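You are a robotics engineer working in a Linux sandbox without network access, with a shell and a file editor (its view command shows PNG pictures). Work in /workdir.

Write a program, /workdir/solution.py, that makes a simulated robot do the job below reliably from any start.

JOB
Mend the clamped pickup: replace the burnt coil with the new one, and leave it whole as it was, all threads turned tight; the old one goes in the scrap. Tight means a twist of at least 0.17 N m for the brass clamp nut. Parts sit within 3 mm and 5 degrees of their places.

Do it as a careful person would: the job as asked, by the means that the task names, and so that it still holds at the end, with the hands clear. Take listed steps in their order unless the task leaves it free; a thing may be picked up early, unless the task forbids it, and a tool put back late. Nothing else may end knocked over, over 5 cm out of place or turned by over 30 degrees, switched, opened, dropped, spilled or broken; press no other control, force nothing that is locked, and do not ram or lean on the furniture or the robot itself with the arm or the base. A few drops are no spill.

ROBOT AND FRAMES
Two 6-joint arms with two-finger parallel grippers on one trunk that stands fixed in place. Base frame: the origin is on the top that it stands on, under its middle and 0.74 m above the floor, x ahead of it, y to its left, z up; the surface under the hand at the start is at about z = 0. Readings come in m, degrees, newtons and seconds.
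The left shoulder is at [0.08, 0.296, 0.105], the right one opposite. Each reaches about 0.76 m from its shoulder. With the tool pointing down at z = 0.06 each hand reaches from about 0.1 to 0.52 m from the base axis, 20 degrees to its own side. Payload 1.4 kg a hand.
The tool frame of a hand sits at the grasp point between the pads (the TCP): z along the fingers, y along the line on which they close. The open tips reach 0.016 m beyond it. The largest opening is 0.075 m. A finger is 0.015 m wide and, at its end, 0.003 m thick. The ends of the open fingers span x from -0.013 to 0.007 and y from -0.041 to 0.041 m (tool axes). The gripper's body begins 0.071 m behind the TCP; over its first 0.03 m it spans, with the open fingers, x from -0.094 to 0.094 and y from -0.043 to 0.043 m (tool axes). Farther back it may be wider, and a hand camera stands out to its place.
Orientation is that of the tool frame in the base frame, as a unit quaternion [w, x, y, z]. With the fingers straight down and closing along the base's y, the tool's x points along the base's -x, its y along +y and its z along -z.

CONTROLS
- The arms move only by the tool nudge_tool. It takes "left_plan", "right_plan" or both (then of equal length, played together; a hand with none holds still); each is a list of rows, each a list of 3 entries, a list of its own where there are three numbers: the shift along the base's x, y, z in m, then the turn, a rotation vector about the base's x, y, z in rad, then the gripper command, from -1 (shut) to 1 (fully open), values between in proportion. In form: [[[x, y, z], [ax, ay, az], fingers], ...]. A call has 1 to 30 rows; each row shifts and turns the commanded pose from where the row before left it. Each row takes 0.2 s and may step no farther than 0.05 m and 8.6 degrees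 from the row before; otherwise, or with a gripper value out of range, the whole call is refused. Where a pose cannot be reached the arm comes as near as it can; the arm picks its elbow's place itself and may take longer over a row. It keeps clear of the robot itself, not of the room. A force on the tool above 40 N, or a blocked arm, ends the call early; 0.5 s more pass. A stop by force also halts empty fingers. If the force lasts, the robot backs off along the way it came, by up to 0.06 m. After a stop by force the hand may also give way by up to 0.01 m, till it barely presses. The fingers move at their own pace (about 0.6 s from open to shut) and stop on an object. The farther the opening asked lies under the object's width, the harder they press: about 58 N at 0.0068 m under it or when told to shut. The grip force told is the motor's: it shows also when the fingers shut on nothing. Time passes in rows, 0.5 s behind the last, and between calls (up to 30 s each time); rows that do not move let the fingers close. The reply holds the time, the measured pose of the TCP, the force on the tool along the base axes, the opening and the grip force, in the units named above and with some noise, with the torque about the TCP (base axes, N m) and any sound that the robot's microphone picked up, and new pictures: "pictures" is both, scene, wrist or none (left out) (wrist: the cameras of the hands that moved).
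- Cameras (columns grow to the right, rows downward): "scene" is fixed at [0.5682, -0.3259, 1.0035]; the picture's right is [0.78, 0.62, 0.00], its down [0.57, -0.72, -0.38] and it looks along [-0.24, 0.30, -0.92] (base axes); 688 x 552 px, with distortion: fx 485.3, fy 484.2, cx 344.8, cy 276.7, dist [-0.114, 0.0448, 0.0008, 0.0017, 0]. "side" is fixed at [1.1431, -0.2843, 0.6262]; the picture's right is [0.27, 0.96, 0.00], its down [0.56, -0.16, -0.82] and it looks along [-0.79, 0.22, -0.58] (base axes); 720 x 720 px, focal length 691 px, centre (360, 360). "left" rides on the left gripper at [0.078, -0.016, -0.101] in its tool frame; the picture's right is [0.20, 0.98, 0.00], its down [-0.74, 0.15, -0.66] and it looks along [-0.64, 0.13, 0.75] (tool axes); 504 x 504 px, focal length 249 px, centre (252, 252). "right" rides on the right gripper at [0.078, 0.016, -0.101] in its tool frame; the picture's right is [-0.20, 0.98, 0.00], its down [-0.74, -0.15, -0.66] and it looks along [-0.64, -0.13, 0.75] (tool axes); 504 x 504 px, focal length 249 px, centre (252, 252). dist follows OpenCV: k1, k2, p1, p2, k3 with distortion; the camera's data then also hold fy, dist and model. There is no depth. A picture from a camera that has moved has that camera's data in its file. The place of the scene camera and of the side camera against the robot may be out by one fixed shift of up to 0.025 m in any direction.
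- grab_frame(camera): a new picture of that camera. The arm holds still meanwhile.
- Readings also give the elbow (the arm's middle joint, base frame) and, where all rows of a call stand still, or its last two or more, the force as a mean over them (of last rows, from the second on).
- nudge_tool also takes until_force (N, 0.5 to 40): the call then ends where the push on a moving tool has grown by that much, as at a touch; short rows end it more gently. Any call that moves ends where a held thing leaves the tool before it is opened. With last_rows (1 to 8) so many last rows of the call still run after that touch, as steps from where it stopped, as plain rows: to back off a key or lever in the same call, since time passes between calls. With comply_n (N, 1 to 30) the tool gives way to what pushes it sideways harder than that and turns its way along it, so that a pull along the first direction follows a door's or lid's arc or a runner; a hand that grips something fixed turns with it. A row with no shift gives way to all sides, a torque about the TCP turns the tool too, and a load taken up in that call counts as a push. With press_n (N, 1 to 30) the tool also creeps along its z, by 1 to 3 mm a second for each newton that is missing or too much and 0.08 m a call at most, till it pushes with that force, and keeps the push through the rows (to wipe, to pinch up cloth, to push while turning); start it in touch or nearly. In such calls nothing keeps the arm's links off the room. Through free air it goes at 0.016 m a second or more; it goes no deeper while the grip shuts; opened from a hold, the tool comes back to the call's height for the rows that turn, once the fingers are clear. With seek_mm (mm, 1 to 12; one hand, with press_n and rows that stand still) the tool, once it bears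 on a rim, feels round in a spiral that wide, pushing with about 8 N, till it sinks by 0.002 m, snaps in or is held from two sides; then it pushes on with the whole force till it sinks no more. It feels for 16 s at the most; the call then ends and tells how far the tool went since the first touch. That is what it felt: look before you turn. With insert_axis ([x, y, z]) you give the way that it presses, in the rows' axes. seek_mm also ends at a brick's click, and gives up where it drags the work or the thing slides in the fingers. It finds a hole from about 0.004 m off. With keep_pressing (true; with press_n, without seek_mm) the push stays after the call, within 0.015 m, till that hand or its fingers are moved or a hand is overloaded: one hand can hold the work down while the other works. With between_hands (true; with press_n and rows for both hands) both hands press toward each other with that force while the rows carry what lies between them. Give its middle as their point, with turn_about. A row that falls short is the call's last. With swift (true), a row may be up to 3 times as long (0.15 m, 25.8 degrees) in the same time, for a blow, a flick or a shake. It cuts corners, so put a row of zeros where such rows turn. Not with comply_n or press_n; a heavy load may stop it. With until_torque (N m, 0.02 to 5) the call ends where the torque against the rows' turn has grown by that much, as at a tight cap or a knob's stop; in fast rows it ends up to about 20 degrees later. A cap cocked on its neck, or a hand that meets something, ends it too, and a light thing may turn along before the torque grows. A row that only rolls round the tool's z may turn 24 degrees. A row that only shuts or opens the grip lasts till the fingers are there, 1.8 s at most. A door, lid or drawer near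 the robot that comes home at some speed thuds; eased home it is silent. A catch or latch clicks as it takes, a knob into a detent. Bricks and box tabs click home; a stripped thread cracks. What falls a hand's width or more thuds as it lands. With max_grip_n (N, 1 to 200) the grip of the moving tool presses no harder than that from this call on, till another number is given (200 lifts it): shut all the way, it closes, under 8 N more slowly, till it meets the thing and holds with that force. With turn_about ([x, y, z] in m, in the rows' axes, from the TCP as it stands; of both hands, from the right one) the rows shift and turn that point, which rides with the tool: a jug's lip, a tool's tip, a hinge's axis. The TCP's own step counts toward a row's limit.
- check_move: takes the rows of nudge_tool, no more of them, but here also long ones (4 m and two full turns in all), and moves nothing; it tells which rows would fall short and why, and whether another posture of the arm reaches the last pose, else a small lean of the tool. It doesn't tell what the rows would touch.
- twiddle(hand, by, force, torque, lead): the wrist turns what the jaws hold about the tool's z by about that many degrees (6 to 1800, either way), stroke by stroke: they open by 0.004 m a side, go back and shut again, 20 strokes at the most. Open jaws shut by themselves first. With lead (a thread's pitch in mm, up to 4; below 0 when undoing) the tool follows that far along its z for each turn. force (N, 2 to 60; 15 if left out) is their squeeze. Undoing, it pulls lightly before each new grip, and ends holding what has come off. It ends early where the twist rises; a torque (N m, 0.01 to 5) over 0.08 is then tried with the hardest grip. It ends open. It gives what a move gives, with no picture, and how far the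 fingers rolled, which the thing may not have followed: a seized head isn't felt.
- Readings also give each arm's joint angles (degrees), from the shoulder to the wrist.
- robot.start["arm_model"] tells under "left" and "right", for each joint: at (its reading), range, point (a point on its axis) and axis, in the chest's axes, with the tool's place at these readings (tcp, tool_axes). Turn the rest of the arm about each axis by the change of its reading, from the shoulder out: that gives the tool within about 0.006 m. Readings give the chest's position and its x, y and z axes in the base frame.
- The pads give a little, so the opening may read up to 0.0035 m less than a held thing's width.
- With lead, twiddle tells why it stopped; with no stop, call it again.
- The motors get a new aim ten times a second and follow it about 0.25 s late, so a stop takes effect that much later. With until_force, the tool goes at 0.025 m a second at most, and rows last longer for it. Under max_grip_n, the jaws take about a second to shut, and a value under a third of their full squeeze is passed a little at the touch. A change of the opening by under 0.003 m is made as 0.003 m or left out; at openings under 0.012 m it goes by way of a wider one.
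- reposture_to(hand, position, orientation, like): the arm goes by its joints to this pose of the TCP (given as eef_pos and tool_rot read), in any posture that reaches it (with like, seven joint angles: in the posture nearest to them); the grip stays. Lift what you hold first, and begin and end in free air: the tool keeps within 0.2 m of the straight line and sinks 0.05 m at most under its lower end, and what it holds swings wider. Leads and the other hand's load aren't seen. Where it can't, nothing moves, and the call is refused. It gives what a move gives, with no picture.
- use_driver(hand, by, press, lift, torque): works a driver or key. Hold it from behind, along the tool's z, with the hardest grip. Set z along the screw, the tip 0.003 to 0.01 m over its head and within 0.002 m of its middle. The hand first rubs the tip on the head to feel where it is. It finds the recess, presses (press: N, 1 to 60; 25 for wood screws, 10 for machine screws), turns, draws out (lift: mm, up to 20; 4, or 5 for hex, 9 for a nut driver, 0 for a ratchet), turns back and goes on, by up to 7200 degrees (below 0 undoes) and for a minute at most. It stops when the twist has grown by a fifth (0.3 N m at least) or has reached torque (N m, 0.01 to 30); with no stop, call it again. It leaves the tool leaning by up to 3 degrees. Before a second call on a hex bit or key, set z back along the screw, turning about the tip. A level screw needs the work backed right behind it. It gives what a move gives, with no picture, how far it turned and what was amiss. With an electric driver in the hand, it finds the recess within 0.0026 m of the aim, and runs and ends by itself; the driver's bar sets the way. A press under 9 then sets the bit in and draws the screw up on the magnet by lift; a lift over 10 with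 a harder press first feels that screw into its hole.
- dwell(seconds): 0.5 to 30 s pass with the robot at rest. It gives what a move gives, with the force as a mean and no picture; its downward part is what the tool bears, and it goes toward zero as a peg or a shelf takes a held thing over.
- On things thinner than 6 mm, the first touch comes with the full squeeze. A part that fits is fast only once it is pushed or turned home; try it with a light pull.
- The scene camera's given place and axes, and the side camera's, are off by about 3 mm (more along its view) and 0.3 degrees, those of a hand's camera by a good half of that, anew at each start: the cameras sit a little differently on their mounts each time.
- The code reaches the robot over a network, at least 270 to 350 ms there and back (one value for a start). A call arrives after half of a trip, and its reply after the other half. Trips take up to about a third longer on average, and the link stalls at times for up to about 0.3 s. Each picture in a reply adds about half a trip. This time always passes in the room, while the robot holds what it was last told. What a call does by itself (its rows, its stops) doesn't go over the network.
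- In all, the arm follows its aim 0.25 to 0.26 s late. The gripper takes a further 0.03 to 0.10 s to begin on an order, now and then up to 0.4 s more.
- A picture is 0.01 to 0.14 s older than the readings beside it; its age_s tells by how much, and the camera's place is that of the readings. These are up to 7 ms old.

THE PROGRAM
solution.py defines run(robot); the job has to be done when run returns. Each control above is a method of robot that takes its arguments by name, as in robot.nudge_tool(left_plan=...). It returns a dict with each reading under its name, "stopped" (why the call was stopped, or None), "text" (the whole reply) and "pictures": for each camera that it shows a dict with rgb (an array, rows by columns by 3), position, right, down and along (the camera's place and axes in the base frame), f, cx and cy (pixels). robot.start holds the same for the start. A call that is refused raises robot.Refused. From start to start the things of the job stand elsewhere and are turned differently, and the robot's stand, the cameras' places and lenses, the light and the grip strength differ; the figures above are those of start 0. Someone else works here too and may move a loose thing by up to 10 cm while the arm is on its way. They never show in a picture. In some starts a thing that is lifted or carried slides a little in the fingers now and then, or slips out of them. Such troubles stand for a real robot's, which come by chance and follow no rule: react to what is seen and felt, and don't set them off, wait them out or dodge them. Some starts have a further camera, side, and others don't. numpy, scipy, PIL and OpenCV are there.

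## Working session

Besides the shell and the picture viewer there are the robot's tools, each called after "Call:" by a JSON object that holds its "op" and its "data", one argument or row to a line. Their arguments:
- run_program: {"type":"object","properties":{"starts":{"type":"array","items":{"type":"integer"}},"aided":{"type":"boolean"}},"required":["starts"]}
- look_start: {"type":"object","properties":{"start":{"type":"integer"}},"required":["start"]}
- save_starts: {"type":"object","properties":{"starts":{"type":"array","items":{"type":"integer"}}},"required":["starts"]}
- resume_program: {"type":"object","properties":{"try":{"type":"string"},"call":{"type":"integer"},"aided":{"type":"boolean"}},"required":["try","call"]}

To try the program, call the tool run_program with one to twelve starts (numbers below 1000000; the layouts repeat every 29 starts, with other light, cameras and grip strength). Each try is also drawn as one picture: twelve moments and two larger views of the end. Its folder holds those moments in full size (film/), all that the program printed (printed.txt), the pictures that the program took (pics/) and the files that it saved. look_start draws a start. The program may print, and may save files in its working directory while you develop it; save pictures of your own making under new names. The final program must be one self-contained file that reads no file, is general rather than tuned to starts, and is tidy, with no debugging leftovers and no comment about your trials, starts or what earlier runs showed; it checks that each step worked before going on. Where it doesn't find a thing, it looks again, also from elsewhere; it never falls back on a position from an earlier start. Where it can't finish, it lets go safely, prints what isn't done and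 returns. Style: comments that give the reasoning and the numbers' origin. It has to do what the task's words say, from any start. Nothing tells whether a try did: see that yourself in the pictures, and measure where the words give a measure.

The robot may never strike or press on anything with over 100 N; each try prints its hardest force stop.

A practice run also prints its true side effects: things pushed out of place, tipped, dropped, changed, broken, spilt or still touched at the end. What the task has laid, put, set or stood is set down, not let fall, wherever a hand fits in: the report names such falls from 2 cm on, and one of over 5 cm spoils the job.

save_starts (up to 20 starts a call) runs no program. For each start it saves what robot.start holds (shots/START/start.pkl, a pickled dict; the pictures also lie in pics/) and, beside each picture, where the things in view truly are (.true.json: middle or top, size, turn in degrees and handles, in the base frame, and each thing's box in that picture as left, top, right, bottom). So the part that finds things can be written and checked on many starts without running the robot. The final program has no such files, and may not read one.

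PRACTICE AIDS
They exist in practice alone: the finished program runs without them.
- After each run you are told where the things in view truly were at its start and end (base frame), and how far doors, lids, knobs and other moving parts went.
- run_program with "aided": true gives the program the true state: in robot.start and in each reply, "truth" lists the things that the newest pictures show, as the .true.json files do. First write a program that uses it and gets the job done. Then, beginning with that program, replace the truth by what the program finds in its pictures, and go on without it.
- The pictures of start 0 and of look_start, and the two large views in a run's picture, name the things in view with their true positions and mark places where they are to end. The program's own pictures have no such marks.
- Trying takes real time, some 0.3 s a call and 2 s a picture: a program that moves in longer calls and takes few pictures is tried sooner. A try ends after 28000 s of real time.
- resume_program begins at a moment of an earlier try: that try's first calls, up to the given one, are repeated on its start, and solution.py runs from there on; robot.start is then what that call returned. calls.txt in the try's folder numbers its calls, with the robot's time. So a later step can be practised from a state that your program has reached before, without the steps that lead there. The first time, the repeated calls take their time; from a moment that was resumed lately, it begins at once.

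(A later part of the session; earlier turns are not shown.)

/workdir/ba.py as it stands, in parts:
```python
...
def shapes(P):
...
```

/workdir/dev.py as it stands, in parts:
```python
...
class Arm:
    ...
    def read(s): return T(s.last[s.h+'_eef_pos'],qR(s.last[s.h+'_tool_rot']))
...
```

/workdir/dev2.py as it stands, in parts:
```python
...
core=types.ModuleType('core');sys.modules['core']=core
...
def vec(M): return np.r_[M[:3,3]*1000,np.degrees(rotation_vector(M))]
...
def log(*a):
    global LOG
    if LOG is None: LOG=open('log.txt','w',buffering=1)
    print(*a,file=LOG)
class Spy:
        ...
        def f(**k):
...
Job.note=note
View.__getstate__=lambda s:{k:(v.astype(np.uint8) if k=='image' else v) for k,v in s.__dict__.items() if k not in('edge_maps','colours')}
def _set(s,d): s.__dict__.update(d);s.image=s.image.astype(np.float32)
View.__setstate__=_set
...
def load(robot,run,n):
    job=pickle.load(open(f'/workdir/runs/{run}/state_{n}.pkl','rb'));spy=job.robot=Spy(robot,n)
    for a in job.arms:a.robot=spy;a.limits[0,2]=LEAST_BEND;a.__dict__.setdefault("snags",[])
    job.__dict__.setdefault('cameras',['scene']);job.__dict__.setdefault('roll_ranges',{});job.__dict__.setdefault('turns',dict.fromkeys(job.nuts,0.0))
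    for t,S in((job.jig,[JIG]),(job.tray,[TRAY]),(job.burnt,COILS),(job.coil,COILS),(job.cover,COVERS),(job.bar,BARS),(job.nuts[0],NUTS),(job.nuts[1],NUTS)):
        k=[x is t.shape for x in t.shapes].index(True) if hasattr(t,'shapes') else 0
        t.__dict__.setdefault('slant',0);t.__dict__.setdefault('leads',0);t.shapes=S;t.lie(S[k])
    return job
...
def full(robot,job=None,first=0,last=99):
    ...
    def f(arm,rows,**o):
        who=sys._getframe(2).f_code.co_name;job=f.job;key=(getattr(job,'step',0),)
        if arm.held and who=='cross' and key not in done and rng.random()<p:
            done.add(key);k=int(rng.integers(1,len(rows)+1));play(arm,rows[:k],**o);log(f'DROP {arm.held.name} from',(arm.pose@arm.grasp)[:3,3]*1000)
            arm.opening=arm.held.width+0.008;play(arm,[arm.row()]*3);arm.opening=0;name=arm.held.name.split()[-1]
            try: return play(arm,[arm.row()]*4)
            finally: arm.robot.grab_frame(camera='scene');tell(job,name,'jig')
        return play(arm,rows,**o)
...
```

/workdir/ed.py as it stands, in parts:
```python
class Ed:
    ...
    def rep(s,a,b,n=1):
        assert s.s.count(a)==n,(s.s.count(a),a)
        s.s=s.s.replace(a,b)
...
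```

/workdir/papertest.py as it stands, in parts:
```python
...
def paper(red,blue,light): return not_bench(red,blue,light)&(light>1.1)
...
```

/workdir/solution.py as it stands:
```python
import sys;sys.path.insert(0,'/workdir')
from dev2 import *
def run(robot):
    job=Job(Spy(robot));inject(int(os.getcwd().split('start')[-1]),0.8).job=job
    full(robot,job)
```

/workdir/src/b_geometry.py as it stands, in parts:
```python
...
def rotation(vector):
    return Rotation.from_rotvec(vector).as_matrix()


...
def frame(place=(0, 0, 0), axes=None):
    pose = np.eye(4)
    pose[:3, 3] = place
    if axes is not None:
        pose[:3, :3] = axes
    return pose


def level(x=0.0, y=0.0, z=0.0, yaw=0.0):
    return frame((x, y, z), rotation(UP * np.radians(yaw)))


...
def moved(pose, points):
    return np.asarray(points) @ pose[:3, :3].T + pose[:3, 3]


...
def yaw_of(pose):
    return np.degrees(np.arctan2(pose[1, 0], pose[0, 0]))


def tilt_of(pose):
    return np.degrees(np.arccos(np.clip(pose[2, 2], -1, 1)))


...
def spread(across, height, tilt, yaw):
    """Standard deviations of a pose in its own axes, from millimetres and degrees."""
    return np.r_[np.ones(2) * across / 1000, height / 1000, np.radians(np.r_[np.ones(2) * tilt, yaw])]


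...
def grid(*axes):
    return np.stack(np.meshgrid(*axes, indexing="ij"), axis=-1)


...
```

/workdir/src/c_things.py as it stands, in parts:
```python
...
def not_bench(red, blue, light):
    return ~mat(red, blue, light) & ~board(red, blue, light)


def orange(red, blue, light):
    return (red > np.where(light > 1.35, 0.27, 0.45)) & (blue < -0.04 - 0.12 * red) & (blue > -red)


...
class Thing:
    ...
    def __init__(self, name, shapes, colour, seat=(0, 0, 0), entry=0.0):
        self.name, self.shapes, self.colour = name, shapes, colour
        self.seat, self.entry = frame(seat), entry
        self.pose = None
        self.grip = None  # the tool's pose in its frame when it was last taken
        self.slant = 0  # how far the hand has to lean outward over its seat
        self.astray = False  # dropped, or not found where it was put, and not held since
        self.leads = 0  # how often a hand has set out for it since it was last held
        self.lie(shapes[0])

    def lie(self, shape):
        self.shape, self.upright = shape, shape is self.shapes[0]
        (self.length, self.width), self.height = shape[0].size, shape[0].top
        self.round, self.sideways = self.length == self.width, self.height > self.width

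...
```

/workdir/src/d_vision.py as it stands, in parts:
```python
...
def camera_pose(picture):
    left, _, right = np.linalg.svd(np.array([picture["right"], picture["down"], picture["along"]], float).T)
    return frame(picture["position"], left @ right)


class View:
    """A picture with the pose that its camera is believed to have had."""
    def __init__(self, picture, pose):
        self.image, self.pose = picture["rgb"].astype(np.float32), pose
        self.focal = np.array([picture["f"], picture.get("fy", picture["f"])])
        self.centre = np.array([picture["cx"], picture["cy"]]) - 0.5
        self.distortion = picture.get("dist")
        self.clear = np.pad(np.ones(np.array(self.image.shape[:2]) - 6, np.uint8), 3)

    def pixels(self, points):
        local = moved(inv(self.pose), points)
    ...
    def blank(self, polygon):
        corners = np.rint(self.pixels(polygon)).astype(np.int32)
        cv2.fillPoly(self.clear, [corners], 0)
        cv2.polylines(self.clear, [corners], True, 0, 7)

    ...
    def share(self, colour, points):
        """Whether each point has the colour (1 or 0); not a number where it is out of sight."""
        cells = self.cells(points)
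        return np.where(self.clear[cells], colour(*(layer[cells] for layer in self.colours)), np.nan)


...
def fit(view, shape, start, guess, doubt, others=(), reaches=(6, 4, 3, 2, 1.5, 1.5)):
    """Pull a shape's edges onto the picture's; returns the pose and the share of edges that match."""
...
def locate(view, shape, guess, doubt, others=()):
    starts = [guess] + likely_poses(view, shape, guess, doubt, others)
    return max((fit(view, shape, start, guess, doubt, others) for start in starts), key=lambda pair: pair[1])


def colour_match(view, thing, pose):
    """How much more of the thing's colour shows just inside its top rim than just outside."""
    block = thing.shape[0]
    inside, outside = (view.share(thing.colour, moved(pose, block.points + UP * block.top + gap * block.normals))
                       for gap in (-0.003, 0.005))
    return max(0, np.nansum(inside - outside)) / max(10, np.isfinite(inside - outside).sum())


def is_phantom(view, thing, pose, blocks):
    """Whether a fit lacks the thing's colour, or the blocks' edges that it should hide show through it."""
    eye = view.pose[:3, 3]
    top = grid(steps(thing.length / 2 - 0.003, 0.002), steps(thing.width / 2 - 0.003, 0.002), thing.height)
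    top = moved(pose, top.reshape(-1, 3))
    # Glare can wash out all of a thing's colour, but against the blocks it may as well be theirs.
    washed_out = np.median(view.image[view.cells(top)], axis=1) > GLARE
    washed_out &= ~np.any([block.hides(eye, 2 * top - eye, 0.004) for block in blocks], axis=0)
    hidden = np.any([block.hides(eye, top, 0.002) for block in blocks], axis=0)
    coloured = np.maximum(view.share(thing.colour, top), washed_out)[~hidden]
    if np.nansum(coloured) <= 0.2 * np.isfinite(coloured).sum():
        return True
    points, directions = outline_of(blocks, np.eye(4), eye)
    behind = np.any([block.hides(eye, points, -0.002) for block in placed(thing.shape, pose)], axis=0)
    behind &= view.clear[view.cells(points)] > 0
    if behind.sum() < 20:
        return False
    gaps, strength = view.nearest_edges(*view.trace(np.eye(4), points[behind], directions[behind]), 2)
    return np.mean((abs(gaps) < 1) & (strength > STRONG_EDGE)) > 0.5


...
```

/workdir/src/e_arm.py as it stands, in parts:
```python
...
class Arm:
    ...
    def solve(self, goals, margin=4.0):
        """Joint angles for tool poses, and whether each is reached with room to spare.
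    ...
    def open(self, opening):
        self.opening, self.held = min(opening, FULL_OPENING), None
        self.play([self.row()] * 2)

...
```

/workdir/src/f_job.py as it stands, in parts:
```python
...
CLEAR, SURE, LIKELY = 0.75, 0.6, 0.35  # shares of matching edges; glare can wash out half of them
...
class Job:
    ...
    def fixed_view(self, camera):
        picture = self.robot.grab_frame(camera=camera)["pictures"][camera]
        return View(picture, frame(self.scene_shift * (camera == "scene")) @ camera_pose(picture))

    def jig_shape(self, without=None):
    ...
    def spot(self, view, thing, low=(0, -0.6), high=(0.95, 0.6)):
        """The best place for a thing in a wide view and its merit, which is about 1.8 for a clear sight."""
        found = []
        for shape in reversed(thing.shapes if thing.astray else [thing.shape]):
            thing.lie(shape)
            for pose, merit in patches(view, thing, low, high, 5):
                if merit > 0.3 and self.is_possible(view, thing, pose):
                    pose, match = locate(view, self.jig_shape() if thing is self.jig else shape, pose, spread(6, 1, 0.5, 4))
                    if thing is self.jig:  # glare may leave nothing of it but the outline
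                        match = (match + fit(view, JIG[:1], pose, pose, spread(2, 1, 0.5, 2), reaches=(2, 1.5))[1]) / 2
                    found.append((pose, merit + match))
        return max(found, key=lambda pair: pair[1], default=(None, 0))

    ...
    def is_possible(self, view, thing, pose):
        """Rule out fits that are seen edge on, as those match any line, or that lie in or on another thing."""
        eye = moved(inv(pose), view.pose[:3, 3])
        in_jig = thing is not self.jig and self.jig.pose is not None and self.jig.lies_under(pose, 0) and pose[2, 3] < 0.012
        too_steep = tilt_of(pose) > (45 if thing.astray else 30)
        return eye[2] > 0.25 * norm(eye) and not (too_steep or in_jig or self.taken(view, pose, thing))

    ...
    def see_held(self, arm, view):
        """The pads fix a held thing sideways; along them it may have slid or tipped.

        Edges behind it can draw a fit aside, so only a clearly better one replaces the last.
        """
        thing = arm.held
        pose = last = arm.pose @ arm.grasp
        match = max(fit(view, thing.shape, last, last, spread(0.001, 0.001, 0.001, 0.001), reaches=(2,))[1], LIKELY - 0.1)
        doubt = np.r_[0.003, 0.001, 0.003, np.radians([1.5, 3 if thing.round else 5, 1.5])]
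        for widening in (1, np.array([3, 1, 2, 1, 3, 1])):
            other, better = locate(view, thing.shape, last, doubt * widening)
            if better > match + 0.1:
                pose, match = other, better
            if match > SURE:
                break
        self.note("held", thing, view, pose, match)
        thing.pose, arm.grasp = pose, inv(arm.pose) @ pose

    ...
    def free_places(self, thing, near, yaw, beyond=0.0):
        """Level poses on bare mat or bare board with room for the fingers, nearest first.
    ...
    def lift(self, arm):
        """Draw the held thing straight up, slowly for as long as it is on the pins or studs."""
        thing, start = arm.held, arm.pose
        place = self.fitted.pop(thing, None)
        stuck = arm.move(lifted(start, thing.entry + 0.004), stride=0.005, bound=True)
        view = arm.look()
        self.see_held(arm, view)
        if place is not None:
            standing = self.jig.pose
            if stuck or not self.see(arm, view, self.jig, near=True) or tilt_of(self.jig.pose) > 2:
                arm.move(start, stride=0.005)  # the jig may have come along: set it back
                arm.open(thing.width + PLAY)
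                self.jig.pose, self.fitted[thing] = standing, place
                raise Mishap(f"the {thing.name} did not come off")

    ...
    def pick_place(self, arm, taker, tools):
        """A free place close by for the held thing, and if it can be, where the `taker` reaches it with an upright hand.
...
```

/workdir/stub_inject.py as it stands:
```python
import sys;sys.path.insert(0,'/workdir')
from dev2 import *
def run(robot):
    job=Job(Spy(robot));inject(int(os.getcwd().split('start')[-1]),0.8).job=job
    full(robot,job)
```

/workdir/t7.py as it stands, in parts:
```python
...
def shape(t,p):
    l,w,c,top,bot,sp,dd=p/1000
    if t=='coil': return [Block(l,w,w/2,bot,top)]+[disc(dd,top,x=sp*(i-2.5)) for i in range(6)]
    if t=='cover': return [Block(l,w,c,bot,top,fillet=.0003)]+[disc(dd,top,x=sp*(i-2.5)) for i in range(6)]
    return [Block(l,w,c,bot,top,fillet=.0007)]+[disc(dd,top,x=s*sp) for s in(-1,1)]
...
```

```bash
cd /workdir && python3 - <<'E'
from ed import Ed
with Ed('src/c_things.py') as e:
    e.rep('''def orange(red''','''def paper(red, blue, light):
    return not_bench(red, blue, light) & (light > 1.1)


def orange(red''')
with Ed('src/d_vision.py') as e:
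    e.rep('''        self.clear = np.pad(np.ones(np.array(self.image.shape[:2]) - 6, np.uint8), 3)
''','''        self.clear = np.pad(np.ones(np.array(self.image.shape[:2]) - 6, np.uint8), 3)
        self.earlier = None  # of a fixed camera: its view before the job began
''')
    e.rep('''def colour_match(view, thing, pose):''','''def edge_match(view, shape, pose):
    """The share of a shape's edges that match with the pose just as it is."""
    return fit(view, shape, pose, pose, np.full(6, 1e-6), reaches=(2,))[1]


def colour_match(view, thing, pose):''')
    e.rep('''def is_phantom(view''','''def is_printed(view, thing, pose):
    """The leaflet shows the parts too, but with paper all round them."""
    half = np.array([thing.length, thing.width]) / 2
    around = grid(*map(steps, half + 0.024, (0.004, 0.004)), 0).reshape(-1, 3)
    shares = view.share(paper, moved(pose, around[(abs(around[:, :2]) > half + 0.008).any(axis=1)]))
    return np.nansum(shares) > 0.75 * np.isfinite(shares).sum()


def is_phantom(view''')
with Ed('src/f_job.py') as e:
    e.rep('''        return View(picture, frame(self.scene_shift * (camera == "scene")) @ camera_pose(picture))
''','''        view = View(picture, frame(self.scene_shift * (camera == "scene")) @ camera_pose(picture))
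        view.earlier = View(self.robot.start["pictures"][camera], view.pose)
        return view
''')
    e.rep('''                if merit > 0.3 and self.is_possible(view, thing, pose):
                    pose, match = locate''','''                if merit > 0.3 and self.is_possible(view, thing, pose) and not is_printed(view, thing, pose):
                    pose, match = locate''')
    e.rep('''                    found.append((pose, merit + match))
''','''                    if thing.handled and view.earlier:  # what was there before is hardly a part that has been moved since
                        match -= 0.5 * edge_match(view.earlier, shape, pose)
                    found.append((pose, merit + match))
''')
    e.rep('''        match = max(fit(view, thing.shape, last, last, spread(0.001, 0.001, 0.001, 0.001), reaches=(2,))[1], LIKELY - 0.1)
''','''        match = max(edge_match(view, thing.shape, last), LIKELY - 0.1)
''')
    e.rep('''        thing, start = arm.held, arm.pose
        place = self.fitted.pop(thing, None)
''','''        thing, start = arm.held, arm.pose
        place, thing.handled = self.fitted.pop(thing, None), True
''')
with Ed('src/c_things.py') as e:
    e.rep('''        self.astray = False  # dropped''','''        self.handled = False  # whether it has been lifted from where it was at the start
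        self.astray = False  # dropped''')
with Ed('dev2.py') as e:
    e.rep("t.__dict__.setdefault('leads',0);","t.__dict__.setdefault('leads',0);t.__dict__.setdefault('handled',t in job.parts and t not in job.fitted and t is not job.coil);")
    e.rep("if k not in('edge_maps','colours')}","if k not in('edge_maps','colours','earlier')}")
    e.rep("def _set(s,d): s.__dict__.update(d);","def _set(s,d): s.__dict__.update(d);s.earlier=None;")
E
ls runs/058_start24/pics | grep -c true
cat > papertest2.py <<'E'
"""Best wide-search candidate in mid-job scene pictures, with and without the new checks."""
import sys,json;sys.path.insert(0,'/workdir')
from dev2 import *
import core
from multiprocessing import Pool
Job.note=lambda *a:None
def pic_of(d,name):
    p=json.load(open(f'{d}/pics/{name}.json'));p['rgb']=cv2.imread(f'{d}/pics/{name}.png')[...,::-1];return p
printed=core.is_printed
def one(d):
    class R: start=None
    run=d.split('/')[1];ns=sorted(int(f.split('_')[-1][:-4]) for f in glob.glob(d+'/state_*'))
    if len(ns)<13: return []
    grabs=[int(l.split()[0]) for l in open(d+'/calls.txt') if 'grab_frame' in l]
    pics=sorted((f[:-5] for f in os.listdir(d+'/pics') if f.endswith('.json') and 'true' not in f and not f.startswith('000')),key=lambda f:int(f.split('_')[0]))
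    if len(grabs)!=len(pics): return []
    # the scene picture taken while the burnt coil was being parked: nuts, bar and cover lie on the bench
    names=[p for g,p in zip(grabs,pics) if 'scene' in p and ns[4]<g<ns[5]]
    if not names: return []
    job=load(R(),run,ns[4]);pic=pic_of(d,names[-1]);view=View(pic,frame(job.scene_shift)@camera_pose(pic));view.earlier=View(pic_of(d,'000_scene'),view.pose)
    out=[]
    for t in (job.cover,job.bar,job.nuts[0],job.coil,job.burnt):
        true=t.pose;t.astray=True;t.pose=None;res=[]
        for new in (0,1):
            t.handled=bool(new);core.is_printed=printed if new else lambda *a:False
            p,m=job.spot(view,t);hit=true is not None and p is not None and norm(p[:2,3]-true[:2,3])<0.03
            keep=view.clear.copy()
            if true is not None and t is not job.burnt: view.blank(moved(true,np.array([[1,1,0],[1,-1,0],[-1,-1,0],[-1,1,0]])*[t.length/2+.02,t.width/2+.02,0]))
            view.__dict__.pop('edge_maps',None);f=job.spot(view,t)[1];view.clear=keep;view.__dict__.pop('edge_maps',None)
            res+= [m*hit,f]
        t.pose=true;t.astray=False;t.lie(t.shapes[0]);out.append((run,t.name,*res))
    return out
if __name__=='__main__':
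    D=sorted(glob.glob('runs/0[45]*_start*'))[::-1];seen=set();L=[]
    for d in D:
        s=int(d.split('start')[1])%29
        if s not in seen and len(glob.glob(d+'/state_*'))>=13 and 'DROP' not in open(d+'/log.txt').read(): seen.add(s);L.append(d)
    with Pool(2) as p: rows=[r for o in p.map(one,L[:14]) for r in o]
    for name in ('cover','clamp bar','clamp nut','new coil','burnt coil'):
        A=np.array([r[2:] for r in rows if r[1]==name])
        for k,lab in enumerate(('true old','false old','true new','false new')): print(name,lab,' '.join(f'{x:.2f}' for x in A[:,k]))
E
OMP_NUM_THREADS=1 OPENBLAS_NUM_THREADS=1 timeout 560 python3 papertest2.py 2>&1 | tail -22
```

```text
0
cover true old 0.00 1.92 1.32 1.93 0.00 1.83 0.00 0.00 1.58 0.00 1.65 1.76 1.91 1.85
cover false old 1.39 1.34 1.28 1.54 1.38 1.38 1.43 1.20 1.47 1.47 1.50 1.47 1.31 1.49
cover true new 1.35 1.92 1.32 1.93 1.15 1.78 0.00 0.00 1.58 0.00 1.65 1.76 1.91 1.85
cover false new 1.08 1.07 1.08 1.37 1.14 1.09 1.12 1.05 1.15 1.17 1.15 1.16 1.03 1.39
clamp bar true old 0.00 1.17 1.22 1.93 0.00 1.94 0.00 1.20 0.00 1.79 1.93 0.00 1.88 1.75
clamp bar false old 1.10 1.14 1.02 1.03 1.02 1.14 1.13 1.03 1.25 1.02 1.10 1.05 1.05 1.06
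clamp bar true new 1.00 1.17 1.22 1.93 0.92 1.94 0.00 1.20 0.00 1.79 1.93 0.00 1.88 1.75
clamp bar false new 0.85 1.06 0.87 0.69 0.71 0.77 0.99 0.71 1.10 0.75 0.70 0.86 0.76 0.77
clamp nut true old 1.89 1.74 0.00 1.31 1.71 1.91 0.00 1.81 1.53 1.85 1.36 1.74 1.87 1.39
clamp nut false old 1.34 1.19 1.33 1.25 1.29 1.32 1.41 1.32 1.34 1.28 1.33 1.49 1.30 1.21
clamp nut true new 1.89 1.74 0.00 1.31 1.71 1.91 0.00 1.81 1.53 1.85 1.33 1.74 1.87 1.28
clamp nut false new 0.67 1.04 0.90 1.14 0.76 1.04 0.78 1.11 0.73 1.10 1.18 0.82 1.16 1.21
new coil true old 0.00 0.00 0.00 0.00 0.00 0.00 0.00 0.00 0.00 0.00 0.00 0.00 0.00 0.00
new coil false old 1.89 1.87 1.91 1.84 1.86 1.81 1.84 1.78 1.92 1.82 1.83 1.80 1.90 1.88
new coil true new 0.00 0.00 0.00 0.00 0.00 0.00 0.00 0.00 0.00 0.00 0.00 0.00 0.00 0.00
new coil false new 1.42 1.41 1.41 1.48 1.37 1.38 1.38 1.35 1.44 1.37 1.38 1.31 1.41 1.38
burnt coil true old 0.00 0.00 0.00 0.00 0.00 0.00 0.00 0.00 0.00 0.00 0.00 0.00 0.00 0.00
burnt coil false old 0.96 1.11 1.11 1.32 0.94 1.10 1.01 0.96 1.04 1.26 1.12 1.18 0.92 1.16
burnt coil true new 0.00 0.00 0.00 0.00 0.00 0.00 0.00 0.00 0.00 0.00 0.00 0.00 0.00 0.00
burnt coil false new 0.79 1.06 0.84 0.83 0.73 0.93 0.81 0.77 0.77 0.87 0.88 1.12 0.75 0.73
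```

```bash
cd /workdir && cp stub_inject.py solution.py
```

```text
(no output)
```

Call:
{"op": "run_program", "data": {
  "starts": [24,38,45],
  "aided": true
}}

```text
start 24: the program ran to its end; ended at 1614 s after 916 calls; force stops 0; side effects: none; picture: runs/059_start24/film.png
truly, at the start (base frame, m): potting jig middle [0.176, 0.144, 0.033], turned -7.0 degrees; magnet plate middle [0.176, 0.144, 0.028], turned -7.0 degrees; new coil middle [0.233, -0.167, 0.016], turned -96.0 degrees; cream pickup cover middle [0.176, 0.144, 0.034], turned -7.0 degrees; blue clamp bar middle [0.176, 0.144, 0.048], turned -7.0 degrees; brass clamp nut middle [0.114, 0.151, 0.059], turned -7.0 degrees; brass clamp nut middle [0.237, 0.136, 0.059], turned -7.0 degrees; scrap top [0.37, -0.342, 0.004], turned -106.0 degrees; scrap tray middle [0.37, -0.342, 0.013], turned -106.0 degrees; blue cloth middle [0.366, 0.543, 0.019], its own corners [[0.316, 0.53, 0.001], [0.378, 0.455, 0.001], [0.385, 0.476, 0.063], [0.406, 0.681, 0.001]], 24% lying open; coil board middle [0.297, -0.076, 0.005], turned -84.0 degrees; pickup leaflet middle [0.623, 0.065, 0.133], turned -81.0 degrees; grey t-shirt middle [0.115, 0.556, 0.041], its own corners (two of the hem, then the upper outer ends) [[-0.021, 0.6, 0.002], [0.115, 0.574, 0.001], [0.029, 0.479, 0.003], [0.045, 0.635, 0.001]], the middle of its top edge [0.254, 0.547, 0.009], 13% lying open
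truly, at the end (base frame, m): potting jig middle [0.121, 0.106, 0.033], turned 18.0 degrees; magnet plate middle [0.122, 0.106, 0.028], turned 18.0 degrees; new coil middle [0.122, 0.107, 0.032], turned -162.0 degrees; cream pickup cover middle [0.123, 0.107, 0.034], turned 18.0 degrees; blue clamp bar middle [0.122, 0.107, 0.048], turned 19.0 degrees; brass clamp nut middle [0.062, 0.087, 0.064], turned -14.0 degrees; brass clamp nut middle [0.18, 0.125, 0.06], turned 30.0 degrees; burnt coil middle [0.302, 0.292, 0.007], turned -7.0 degrees; scrap top [0.37, -0.342, 0.004], turned -106.0 degrees; scrap tray middle [0.37, -0.342, 0.013], turned -106.0 degrees; blue cloth middle [0.366, 0.543, 0.019], its own corners [[0.316, 0.53, 0.001], [0.378, 0.455, 0.001], [0.385, 0.476, 0.063], [0.406, 0.681, 0.001]], 24% lying open; coil board middle [0.297, -0.076, 0.005], turned -84.0 degrees; pickup leaflet middle [0.623, 0.065, 0.133], turned -81.0 degrees; grey t-shirt middle [0.115, 0.556, 0.041], its own corners (two of the hem, then the upper outer ends) [[-0.021, 0.6, 0.002], [0.115, 0.574, 0.001], [0.029, 0.479, 0.003], [0.045, 0.635, 0.001]], the middle of its top edge [0.254, 0.547, 0.009], 13% lying open
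Trying again: the clamp nut slipped out of the fingers.
Trying again: the clamp nut slipped out of the fingers.
Trying again: the clamp bar slipped out of the fingers.
Trying again: the cover slipped out of the fingers.
Trying again: the new coil slipped out of the fingers.
Trying again: the fingers missed the new coil.
Trying again: the clamp bar slipped out of the fingers.
Trying again: the clamp nut slipped out of the fingers.
Trying again: the clamp nut slipped out of the fingers.
Trying again: the clamp nut slipped out of the fingers.
Trying again: the clamp nut slipped out of the fingers.
Trying again: the clamp nut slipped out of the fingers.
Trying again: the clamp nut slipped out of the fingers.
Trying again: the clamp nut slipped out of the fingers.
Trying again: the clamp nut slipped out of the fingers.
Trying again: the clamp nut slipped out of the fingers.
Trying again: the clamp nut slipped out of the fingers.
FAILED fitting the clamp nut Mishap('the clamp nut slipped out of the fingers')

start 38: the program ran to its end; ended at 2463 s after 1357 calls; force stops 0; side effects: none; picture: runs/059_start38/film.png
truly, at the start (base frame, m): potting jig middle [0.192, 0.206, 0.033], turned -78.0 degrees; magnet plate middle [0.192, 0.206, 0.028], turned -78.0 degrees; new coil middle [0.167, -0.127, 0.016], turned 126.0 degrees; cream pickup cover middle [0.192, 0.206, 0.034], turned -78.0 degrees; blue clamp bar middle [0.192, 0.206, 0.048], turned -78.0 degrees; brass clamp nut middle [0.179, 0.267, 0.059], turned -78.0 degrees; brass clamp nut middle [0.205, 0.146, 0.059], turned -78.0 degrees; scrap top [0.39, -0.318, 0.004], turned -70.0 degrees; scrap tray middle [0.39, -0.318, 0.013], turned -70.0 degrees; pickup leaflet middle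 [0.57, 0.03, 0.133], turned -79.0 degrees; coil board middle [0.239, -0.05, 0.005], turned -86.0 degrees; blue cloth middle [0.316, 0.593, 0.019], its own corners [[0.266, 0.58, 0.001], [0.328, 0.505, 0.001], [0.335, 0.526, 0.063], [0.356, 0.731, 0.001]], 24% lying open
truly, at the end (base frame, m): potting jig middle [0.194, 0.207, 0.033], turned -80.0 degrees; magnet plate middle [0.195, 0.207, 0.028], turned -80.0 degrees; cream pickup cover middle [0.196, 0.209, 0.034], turned 100.0 degrees; blue clamp bar middle [0.195, 0.207, 0.047], turned -80.0 degrees; brass clamp nut middle [0.184, 0.268, 0.058], turned 147.0 degrees; brass clamp nut middle [0.205, 0.145, 0.058], turned -103.0 degrees; burnt coil middle [0.397, -0.316, 0.011], turned -65.0 degrees; scrap top [0.394, -0.315, 0.004], turned -70.0 degrees; scrap tray middle [0.394, -0.315, 0.013], turned -70.0 degrees; pickup leaflet middle [0.57, 0.03, 0.133], turned -79.0 degrees; coil board middle [0.239, -0.05, 0.005], turned -86.0 degrees; blue cloth middle [0.316, 0.593, 0.019], its own corners [[0.266, 0.58, 0.001], [0.328, 0.505, 0.001], [0.335, 0.526, 0.063], [0.356, 0.731, 0.001]], 24% lying open
Trying again: the clamp nut slipped out of the fingers.
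Trying again: the clamp nut slipped out of the fingers.
Trying again: the clamp bar slipped out of the fingers.
Trying again: the cover slipped out of the fingers.
Trying again: the new coil slipped out of the fingers.
Trying again: the cover slipped out of the fingers.
Trying again: the clamp bar slipped out of the fingers.
Trying again: the clamp nut slipped out of the fingers.
Trying again: the clamp nut slipped out of the fingers.
Trying again: the burnt coil slipped out of the fingers.
done

start 45: the program ran to its end; ended at 1517 s after 885 calls; force stops 0; side effects: none; picture: runs/059_start45/film.png
truly, at the start (base frame, m): potting jig middle [0.219, 0.247, 0.033], turned -38.0 degrees; magnet plate middle [0.219, 0.247, 0.028], turned -38.0 degrees; new coil middle [0.229, 0.036, 0.016], turned 35.0 degrees; cream pickup cover middle [0.219, 0.247, 0.034], turned -38.0 degrees; blue clamp bar middle [0.219, 0.247, 0.048], turned -38.0 degrees; brass clamp nut middle [0.17, 0.285, 0.059], turned -38.0 degrees; brass clamp nut middle [0.268, 0.208, 0.059], turned -38.0 degrees; scrap top [0.273, -0.234, 0.004], turned -83.0 degrees; pickup leaflet middle [0.563, 0.205, 0.133], turned -84.0 degrees; scrap tray middle [0.273, -0.234, 0.013], turned -83.0 degrees; coil board middle [0.243, 0.0, 0.005], turned -90.0 degrees; blue cloth middle [0.316, 0.693, 0.019], its own corners [[0.266, 0.68, 0.001], [0.328, 0.605, 0.001], [0.335, 0.626, 0.063], [0.356, 0.831, 0.001]], 24% lying open
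truly, at the end (base frame, m): potting jig middle [0.221, 0.249, 0.033], turned -39.0 degrees; magnet plate middle [0.221, 0.248, 0.028], turned -39.0 degrees; new coil middle [0.221, 0.248, 0.032], turned -39.0 degrees; cream pickup cover middle [0.22, 0.249, 0.034], turned -40.0 degrees; blue clamp bar middle [0.22, 0.248, 0.048], turned -39.0 degrees; brass clamp nut middle [0.203, 0.319, 0.012], turned 126.0 degrees; brass clamp nut middle [0.269, 0.21, 0.06], turned -64.0 degrees; burnt coil middle [0.394, 0.239, 0.007], turned -42.0 degrees; scrap top [0.273, -0.234, 0.004], turned -83.0 degrees; pickup leaflet middle [0.563, 0.205, 0.133], turned -84.0 degrees; scrap tray middle [0.273, -0.234, 0.013], turned -83.0 degrees; coil board middle [0.243, 0.0, 0.005], turned -90.0 degrees; blue cloth middle [0.316, 0.693, 0.019], its own corners [[0.266, 0.68, 0.001], [0.328, 0.605, 0.001], [0.335, 0.626, 0.063], [0.356, 0.831, 0.001]], 24% lying open
Trying again: the clamp nut slipped out of the fingers.
Trying again: the clamp nut slipped out of the fingers.
Trying again: the cover slipped out of the fingers.
Trying again: the burnt coil slipped out of the fingers.
Trying again: the new coil slipped out of the fingers.
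Trying again: the cover slipped out of the fingers.
Trying again: the clamp bar slipped out of the fingers.
Trying again: the clamp nut slipped out of the fingers.
Trying again: the clamp nut slipped out of the fingers.
Trying again: there is no room for the clamp nut.
Trying again: there is no room for the clamp nut.
Trying again: there is no room for the clamp nut.
Trying again: there is no room for the clamp nut.
Trying again: there is no room for the clamp nut.
Trying again: there is no room for the clamp nut.
Trying again: there is no room for the clamp nut.
Trying again: there is no room for the clamp nut.
FAILED fitting the clamp nut Mishap('there is no room for the clamp nut')
```

```bash
cd /workdir && n=$(grep -n "DROP clamp nut" runs/059_start24/log.txt | tail -1 | cut -d: -f1); sed -n "$((n)),$((n+62))p" runs/059_start24/log.txt | sed -e 's/ M=\[[^]]*\]//' -e 's/ E=\[[^]]*\]//' -e 's/ lead=\[[^]]*\]//' | cut -c1-230
```

```text
DROP clamp nut from [ 99.9 146.2  79.7]
[611] f<cross<travel t=1281.2 l p=[111.  137.4 100.7] F=[-0.2, 0.3, -0.3] w=0.0319 j7=-22.0 el=123.9
[612] f<cross<travel t=1283.6 l p=[110.6 137.1 100.3] F=[0.1, 1.7, -0.6] w=0.0 j7=-22.0 el=123.9
      truth potting jig [0.176, 0.143, 0.033] -7.0 0 [0.16, 0.07, 0.066]
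      truth brass clamp nut [0.114, 0.15, 0.065] 139.0 0 [0.025, 0.025, 0.012]
      truth brass clamp nut [0.237, 0.135, 0.06] 5.0 0 [0.025, 0.025, 0.012]
      MISHAP the clamp nut slipped out of the fingers
[614] f<open<clear_hands t=1285.6 l p=[110.7 137.3 100.3] F=[-0.3, 1.3, -0.4] w=0.0464 j7=-22.0 el=124.0
[616] f<cross<travel t=1288.6 l p=[173.2 132.8 130.8] F=[-0.7, 2.1, -0.7] w=0.0464 j7=-12.0 el=111.7
   [617] see jig 0.74 at [162.3 137.1  -0.2] yaw 171.9 tilt 0.3
   [617] see clamp nut 0.96 at [101.3 146.5  59.1] yaw 172.1 tilt 1.6
[620] f<cross<travel t=1293.4 l p=[111.7 138.6 130.9] F=[1.6, -2.4, 1.2] w=0.0464 j7=2.6 el=115.7
   [621] see clamp nut 1.00 at [100.6 146.3  58.5] yaw 172.2 tilt 2.6
[623] f<settle<clasp t=1296.7 l p=[112.4 142.2  96.9] F=[-1.3, -0.9, 0.8] w=0.0464 j7=1.4 el=123.0
[624] f<settle<clasp t=1297.9 l p=[112.1 139.4  96.4] F=[-0.1, -0.4, 0.1] w=0.0464 j7=0.8 el=123.0
   [625] see clamp nut 1.12 at [100.9 146.1  57.6] yaw 172.1 tilt 4.4
[626] f<settle<clasp t=1300.5 l p=[110.9 136.8  78. ] F=[-0.3, -0.5, 1.6] w=0.0464 j7=2.7 el=125.5
[627] f<shut<clasp t=1302.8 l p=[111.8 136.7  77.5] F=[0.5, -2.1, 0.3] w=0.0228 j7=2.5 el=125.4
[628] f<lift<take t=1304.5 l p=[112.3 123.7  89.1] F=[0.6, -0.9, -13.2] w=0.0232 j7=2.4 el=122.3
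   [629] held clamp nut 0.75 at [101.6 131.6  67.5] yaw 171.5 tilt 2.9
      roll {0: 23}
[632] f<cross<travel t=1308.0 l p=[110.5 146.8 110.6] F=[0.8, 1.3, -1.3] w=0.0 j7=-20.5 el=123.4 stopped in row 6 (left hand): the held thing left the tool; the commanded pose is now the measured one
      MISHAP the clamp nut slipped out of the fingers
[633] f<open<clear_hands t=1309.6 l p=[110.3 146.4 110.3] F=[0.1, 1.5, 0.5] w=0.0464 j7=-20.5 el=123.4
[635] f<cross<travel t=1311.9 l p=[175.6 132.8 128.7] F=[-0.4, 1.5, -1.4] w=0.0464 j7=-12.4 el=111.8
   [636] see jig 0.63 at [159.8 134.5   0.3] yaw 173.6 tilt 0.2
   [636] see clamp nut 1.10 at [ 90.3 143.3  59.3] yaw 173.6 tilt 1.9
[639] f<cross<travel t=1316.8 l p=[100.5 134.2 129.6] F=[-0.1, -0.8, 0.5] w=0.0464 j7=7.7 el=115.8
   [640] see clamp nut 1.07 at [ 90.5 143.9  58.9] yaw 173.6 tilt 2.8
[642] f<settle<clasp t=1320.1 l p=[101.1 139.2  98.5] F=[0.0, -1.1, 0.3] w=0.0464 j7=7.3 el=122.7
[643] f<settle<clasp t=1321.5 l p=[100.6 135.8  97.5] F=[0.6, 1.4, -1.1] w=0.0464 j7=7.0 el=122.6
   [644] see clamp nut 1.11 at [ 89.6 142.9  58.1] yaw 173.6 tilt 4.1
[645] f<settle<clasp t=1324.1 l p=[100.7 134.   80.4] F=[0.1, 0.2, 0.0] w=0.0464 j7=7.0 el=124.9
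[646] f<settle<clasp t=1325.3 l p=[100.  133.1  78.2] F=[-0.5, 0.8, 1.5] w=0.0464 j7=7.2 el=125.2
[647] f<shut<clasp t=1327.5 l p=[100.2 133.1  77.9] F=[1.0, -0.2, 0.2] w=0.0243 j7=7.2 el=125.3
[648] f<lift<take t=1329.3 l p=[100.5 121.   87.6] F=[1.0, 0.3, -14.4] w=0.0243 j7=7.2 el=122.7
   [649] held clamp nut 0.62 at [ 90.7 129.5  64.9] yaw 173.2 tilt 2.8
      roll {0: 23}
[652] f<cross<travel t=1332.4 l p=[103.6 141.3 114.5] F=[-0.9, 0.3, 1.2] w=0.0 j7=-10.6 el=121.0 stopped in row 5 (left hand): the held thing left the tool; the commanded pose is now the measured one
      MISHAP the clamp nut slipped out of the fingers
[653] f<open<clear_hands t=1334.0 l p=[103.6 141.2 114.4] F=[0.1, 0.1, 0.3] w=0.0464 j7=-10.6 el=121.0
[655] f<cross<travel t=1336.4 l p=[173.2 133.4 126.1] F=[0.8, -1.6, 0.1] w=0.0464 j7=-10.5 el=112.5
   [656] see jig 0.66 at [143.1 130.9   0.1] yaw 177.4 tilt 0.2
   [656] see clamp nut 1.18 at [ 81.1 134.1  57.9] yaw 177.4 tilt 1.3
[659] f<cross<travel t=1341.8 l p=[ 90.4 123.3 131.2] F=[0.2, -3.1, 1.0] w=0.0464 j7=12.9 el=114.5
   [660] see clamp nut 1.13 at [ 81.4 134.7  57.7] yaw 177.4 tilt 3.3
[662] f<settle<clasp t=1345.1 l p=[ 89.5 127.9  98.3] F=[0.0, -0.4, 0.9] w=0.0464 j7=13.2 el=120.9
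[663] f<settle<clasp t=1346.3 l p=[ 90.9 125.7  96. ] F=[0.3, -2.1, 1.5] w=0.0464 j7=13.1 el=121.1
   [664] see clamp nut 1.13 at [ 81.4 135.2  58.1] yaw 177.4 tilt 3.8
[665] f<settle<clasp t=1349.0 l p=[ 91.9 126.1  78.7] F=[-0.8, -0.1, 0.7] w=0.0464 j7=13.0 el=124.7
[666] f<shut<clasp t=1351.5 l p=[ 90.8 126.4  78.2] F=[-0.4, 0.0, 0.1] w=0.0239 j7=13.0 el=124.8
[667] f<lift<take t=1353.8 l p=[ 92.9 115.8  90.7] F=[0.4, -1.1, -13.5] w=0.0228 j7=12.9 el=122.1
   [668] held clamp nut 0.86 at [ 82.4 124.4  68.4] yaw 178.1 tilt 0.3
      roll {0: 23}
[671] f<cross<travel t=1357.2 l p=[ 90.6 124.2 103.3] F=[-1.2, -1.2, -10.3] w=0.0224 j7=-10.6 el=121.4
   [672] held clamp nut 0.83 at [ 80.3 135.4  77. ] yaw 147.8 tilt 0.3
   [672] see jig 0.42 at [142.1 130.6   0. ] yaw 179.8 tilt 0.0
      error [ 4.1 -3.  17.9 -0.4 -0.1 -2.1]
[673] f<settle<line_up t=1359.7 l p=[ 88.2 124.4  96.9] F=[-2.4, -1.2, -6.2] w=0.0224 j7=-9.7 el=122.1
[674] f<settle<line_up t=1360.9 l p=[ 87.5 123.8  96.2] F=[-3.1, 2.8, -7.5] w=0.0224 j7=-8.9 el=122.2
[675] f<settle<line_up t=1362.1 l p=[ 89.4 121.6  97.1] F=[-5.6, -1.1, -7.0] w=0.0224 j7=-9.0 el=122.1
[676] f<settle<line_up t=1363.3 l p=[ 89.4 120.5  96.5] F=[-4.2, -0.3, -6.0] w=0.0224 j7=-9.0 el=122.1
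   [677] held clamp nut 0.87 at [ 78.6 131.5  68.9] yaw 150.2 tilt 2.0
```

```bash
cd /workdir && n=$(grep -n "DROP clamp nut" runs/059_start45/log.txt | tail -1 | cut -d: -f1); sed -n "$((n)),$((n+44))p" runs/059_start45/log.txt | sed -e 's/ M=\[[^]]*\]//' -e 's/ E=\[[^]]*\]//' -e 's/ lead=\[[^]]*\]//' | cut -c1-230; ls runs/059_start45/dbg | grep map | tail -3
```

```text
DROP clamp nut from [214.9 304.4  87.9]
[848] f<cross<travel t=1412.9 l p=[217.7 303.5 106. ] F=[1.8, -0.2, 1.4] w=0.0325 j7=14.1 el=119.1
[849] f<cross<travel t=1415.4 l p=[217.7 302.8 106.2] F=[-0.1, 0.2, 0.6] w=0.0 j7=14.3 el=119.1
      truth potting jig [0.221, 0.249, 0.033] -39.0 0 [0.16, 0.07, 0.066]
      truth brass clamp nut [0.205, 0.32, 0.012] 120.0 90 [0.025, 0.025, 0.012]
      truth brass clamp nut [0.269, 0.21, 0.06] -64.0 0 [0.025, 0.025, 0.012]
      MISHAP the clamp nut slipped out of the fingers
[851] f<open<clear_hands t=1417.7 l p=[217.7 302.8 106.2] F=[-0.3, -0.8, -0.4] w=0.0465 j7=14.3 el=119.1
[853] f<cross<travel t=1420.9 l p=[219.9 244.8 127.4] F=[0.5, 0.3, -0.5] w=0.0465 j7=3.2 el=116.1
   [854] see jig 0.87 at [219.1 247.8  -0.1] yaw 141.5 tilt 0.3
   [854] see clamp nut SIDE 0.96 at [198.3 315.3   4.2] yaw 120.4 tilt 8.1
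[857] f<cross<travel t=1432.8 l p=[204.  315.3  85.6] F=[-0.3, 0.3, 0.5] w=0.0343 j7=78.5 el=135.0
   [858] see clamp nut SIDE 0.89 at [198.6 318.2   4.3] yaw 124.3 tilt 6.7
[860] f<settle<clasp t=1444.0 l p=[206.2 313.5  63.6] F=[-1.0, 0.3, -0.9] w=0.0343 j7=92.7 el=138.9
   [861] see clamp nut SIDE 0.82 at [197.2 318.7   0.9] yaw 123.3 tilt 9.3
[862] f<settle<clasp t=1464.7 l p=[204.9 314.7  33.1] F=[-0.3, 6.1, 18.6] w=0.0343 j7=90.7 el=143.6
[863] f<settle<clasp t=1466.0 l p=[205.  314.6  34. ] F=[-0.9, 2.2, 6.3] w=0.0343 j7=90.7 el=143.5
[864] f<shut<clasp t=1468.3 l p=[205.9 315.5  34.9] F=[-0.1, 3.4, 9.6] w=0.0115 j7=90.7 el=143.1
[865] f<lift<take t=1470.0 l p=[206.9 316.4  47.1] F=[0.9, -0.5, -1.3] w=0.0115 j7=90.6 el=140.6
   [866] held clamp nut SIDE 0.73 at [199.9 318.5  18.3] yaw 123.8 tilt 9.3
      MISHAP there is no room for the clamp nut
[868] f<clear_hands<recover t=1475.2 l p=[206.7 316.5 106.9] F=[0.6, -0.8, -1.3] w=0.0115 j7=90.4 el=128.2
      MISHAP there is no room for the clamp nut
      MISHAP there is no room for the clamp nut
      MISHAP there is no room for the clamp nut
      MISHAP there is no room for the clamp nut
      MISHAP there is no room for the clamp nut
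      MISHAP there is no room for the clamp nut
      MISHAP there is no room for the clamp nut
      MISHAP there is no room for the clamp nut
Traceback (most recent call last):
  File "/workdir/dev2.py", line 73, in full
    if first<=k<=last: job.step=k;job.attempt(step,*parts);tell(job,'jig',*[p.name.split()[-1] for p in parts]);save(job,f'{k} {name}')
                                  ~~~~~~~~~~~^^^^^^^^^^^^^
  File "/workdir/src/f_job.py", line 990, in attempt
    self.recover()
    ~~~~~~~~~~~~^^
  File "/workdir/src/f_job.py", line 980, in recover
    self.park(arm, arm)
    ~~~~~~~~~^^^^^^^^^^
  File "/workdir/src/f_job.py", line 505, in park
    place = self.pick_place(arm, taker, [lie @ inv(arm.grasp), *later])
  File "/workdir/src/f_job.py", line 494, in pick_place
    raise Mishap(f"there is no room for the {thing.name}")
core.Mishap: there is no room for the clamp nut
0875_map.png
0876_map.png
0877_map.png
```

```bash
cd /workdir && cat > room45.py <<'E'
import sys,json;sys.path.insert(0,'/workdir')
from dev2 import *
import core
class R: start=None
d='runs/059_start45'
grabs=[int(l.split()[0]) for l in open(d+'/calls.txt') if 'grab_frame' in l]
pics=sorted((f[:-5] for f in os.listdir(d+'/pics') if f.endswith('.json') and 'true' not in f and not f.startswith('000')),key=lambda f:int(f.split('_')[0]))
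def pic_of(name):
    p=json.load(open(f'{d}/pics/{name}.json'));p['rgb']=cv2.imread(f'{d}/pics/{name}.png')[...,::-1];return p
Job.note=lambda *a:None
n=max(int(f.split('_')[-1][:-4]) for f in glob.glob(d+'/state_*'))
job=load(R(),'059_start45',n);arm=job.arm;arm.is_clear=lambda *a:True
pic=pic_of(pics[grabs.index(866)]);read=camera_pose(pic)@inv(arm.mount)
off=arm.offsets.copy();arm.offsets=off*0;a=arm.solve([read],0)[0][0];arm.offsets=off
Arm.angles=property(lambda s:a);Arm.read_pose=property(lambda s:read)
view=View(pic,arm.pose@arm.mount)
nut=[t for t in job.nuts if t not in job.fitted][0];nut.lie(nut.shapes[1])
nut.pose,m=locate(view,nut.shape,level(0.1999,0.3185,0.0183,123.8),spread(2,2,8,2));print(m,vec(nut.pose))
arm.held=nut;arm.grasp=inv(arm.pose)@nut.pose;print('tool in nut',Rotation.from_matrix((inv(arm.grasp)@inv(DOWN))[:3,:3]).as_euler('ZXY',degrees=True),a)
sc=pic_of(pics[grabs.index(867)]);job.fixed_view=lambda c:View(sc,frame(job.scene_shift)@camera_pose(sc))
if __name__=='__main__':
  for swing in (0.12,0.5):
    core.ELBOW_SWING=swing
    for sign in (1,-1):
        lie=frame((0,sign*nut.height/2,0),rotation([sign*np.radians(50),0,0]))@level(y=sign*nut.width/2)
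        P=np.array(job.free_places(nut,nut.pose[:2,3],yaw_of(nut.pose)))
        G=P@lie@inv(arm.grasp);ok=arm.solve(G)[1]
        print(swing,sign,len(P),'tilt',180-tilt_of(G[0]),'reach first 1800',ok[:1800].sum(),'all',ok.sum(),end=' ')
        try: print(vec(job.pick_place(arm,arm,[lie@inv(arm.grasp)])))
        except Mishap as e: print(e)
E
python3 room45.py
```

```text
0.4691358024691358 [200.2 318.7  18.1   5.3  10.3 124.1]
tool in nut [-0.9 -0.3  1. ] [-28.4 -20.5 140.7  67.8  86.   90.6]
0.12 1 4932 tilt 49.710816249075464 reach first 1800 329 all 824 [255.  420.    0.    0.    0.   34.5]
0.12 -1 4932 tilt 50.303905134471506 reach first 1800 927 all 1942 [270.  390.    0.    0.    0.   79.5]
0.5 1 4932 tilt 49.710816249075464 reach first 1800 333 all 836 there is no room for the clamp nut
0.5 -1 4932 tilt 50.303905134471506 reach first 1800 927 all 1944 [270.  390.    0.    0.    0.   79.5]
```

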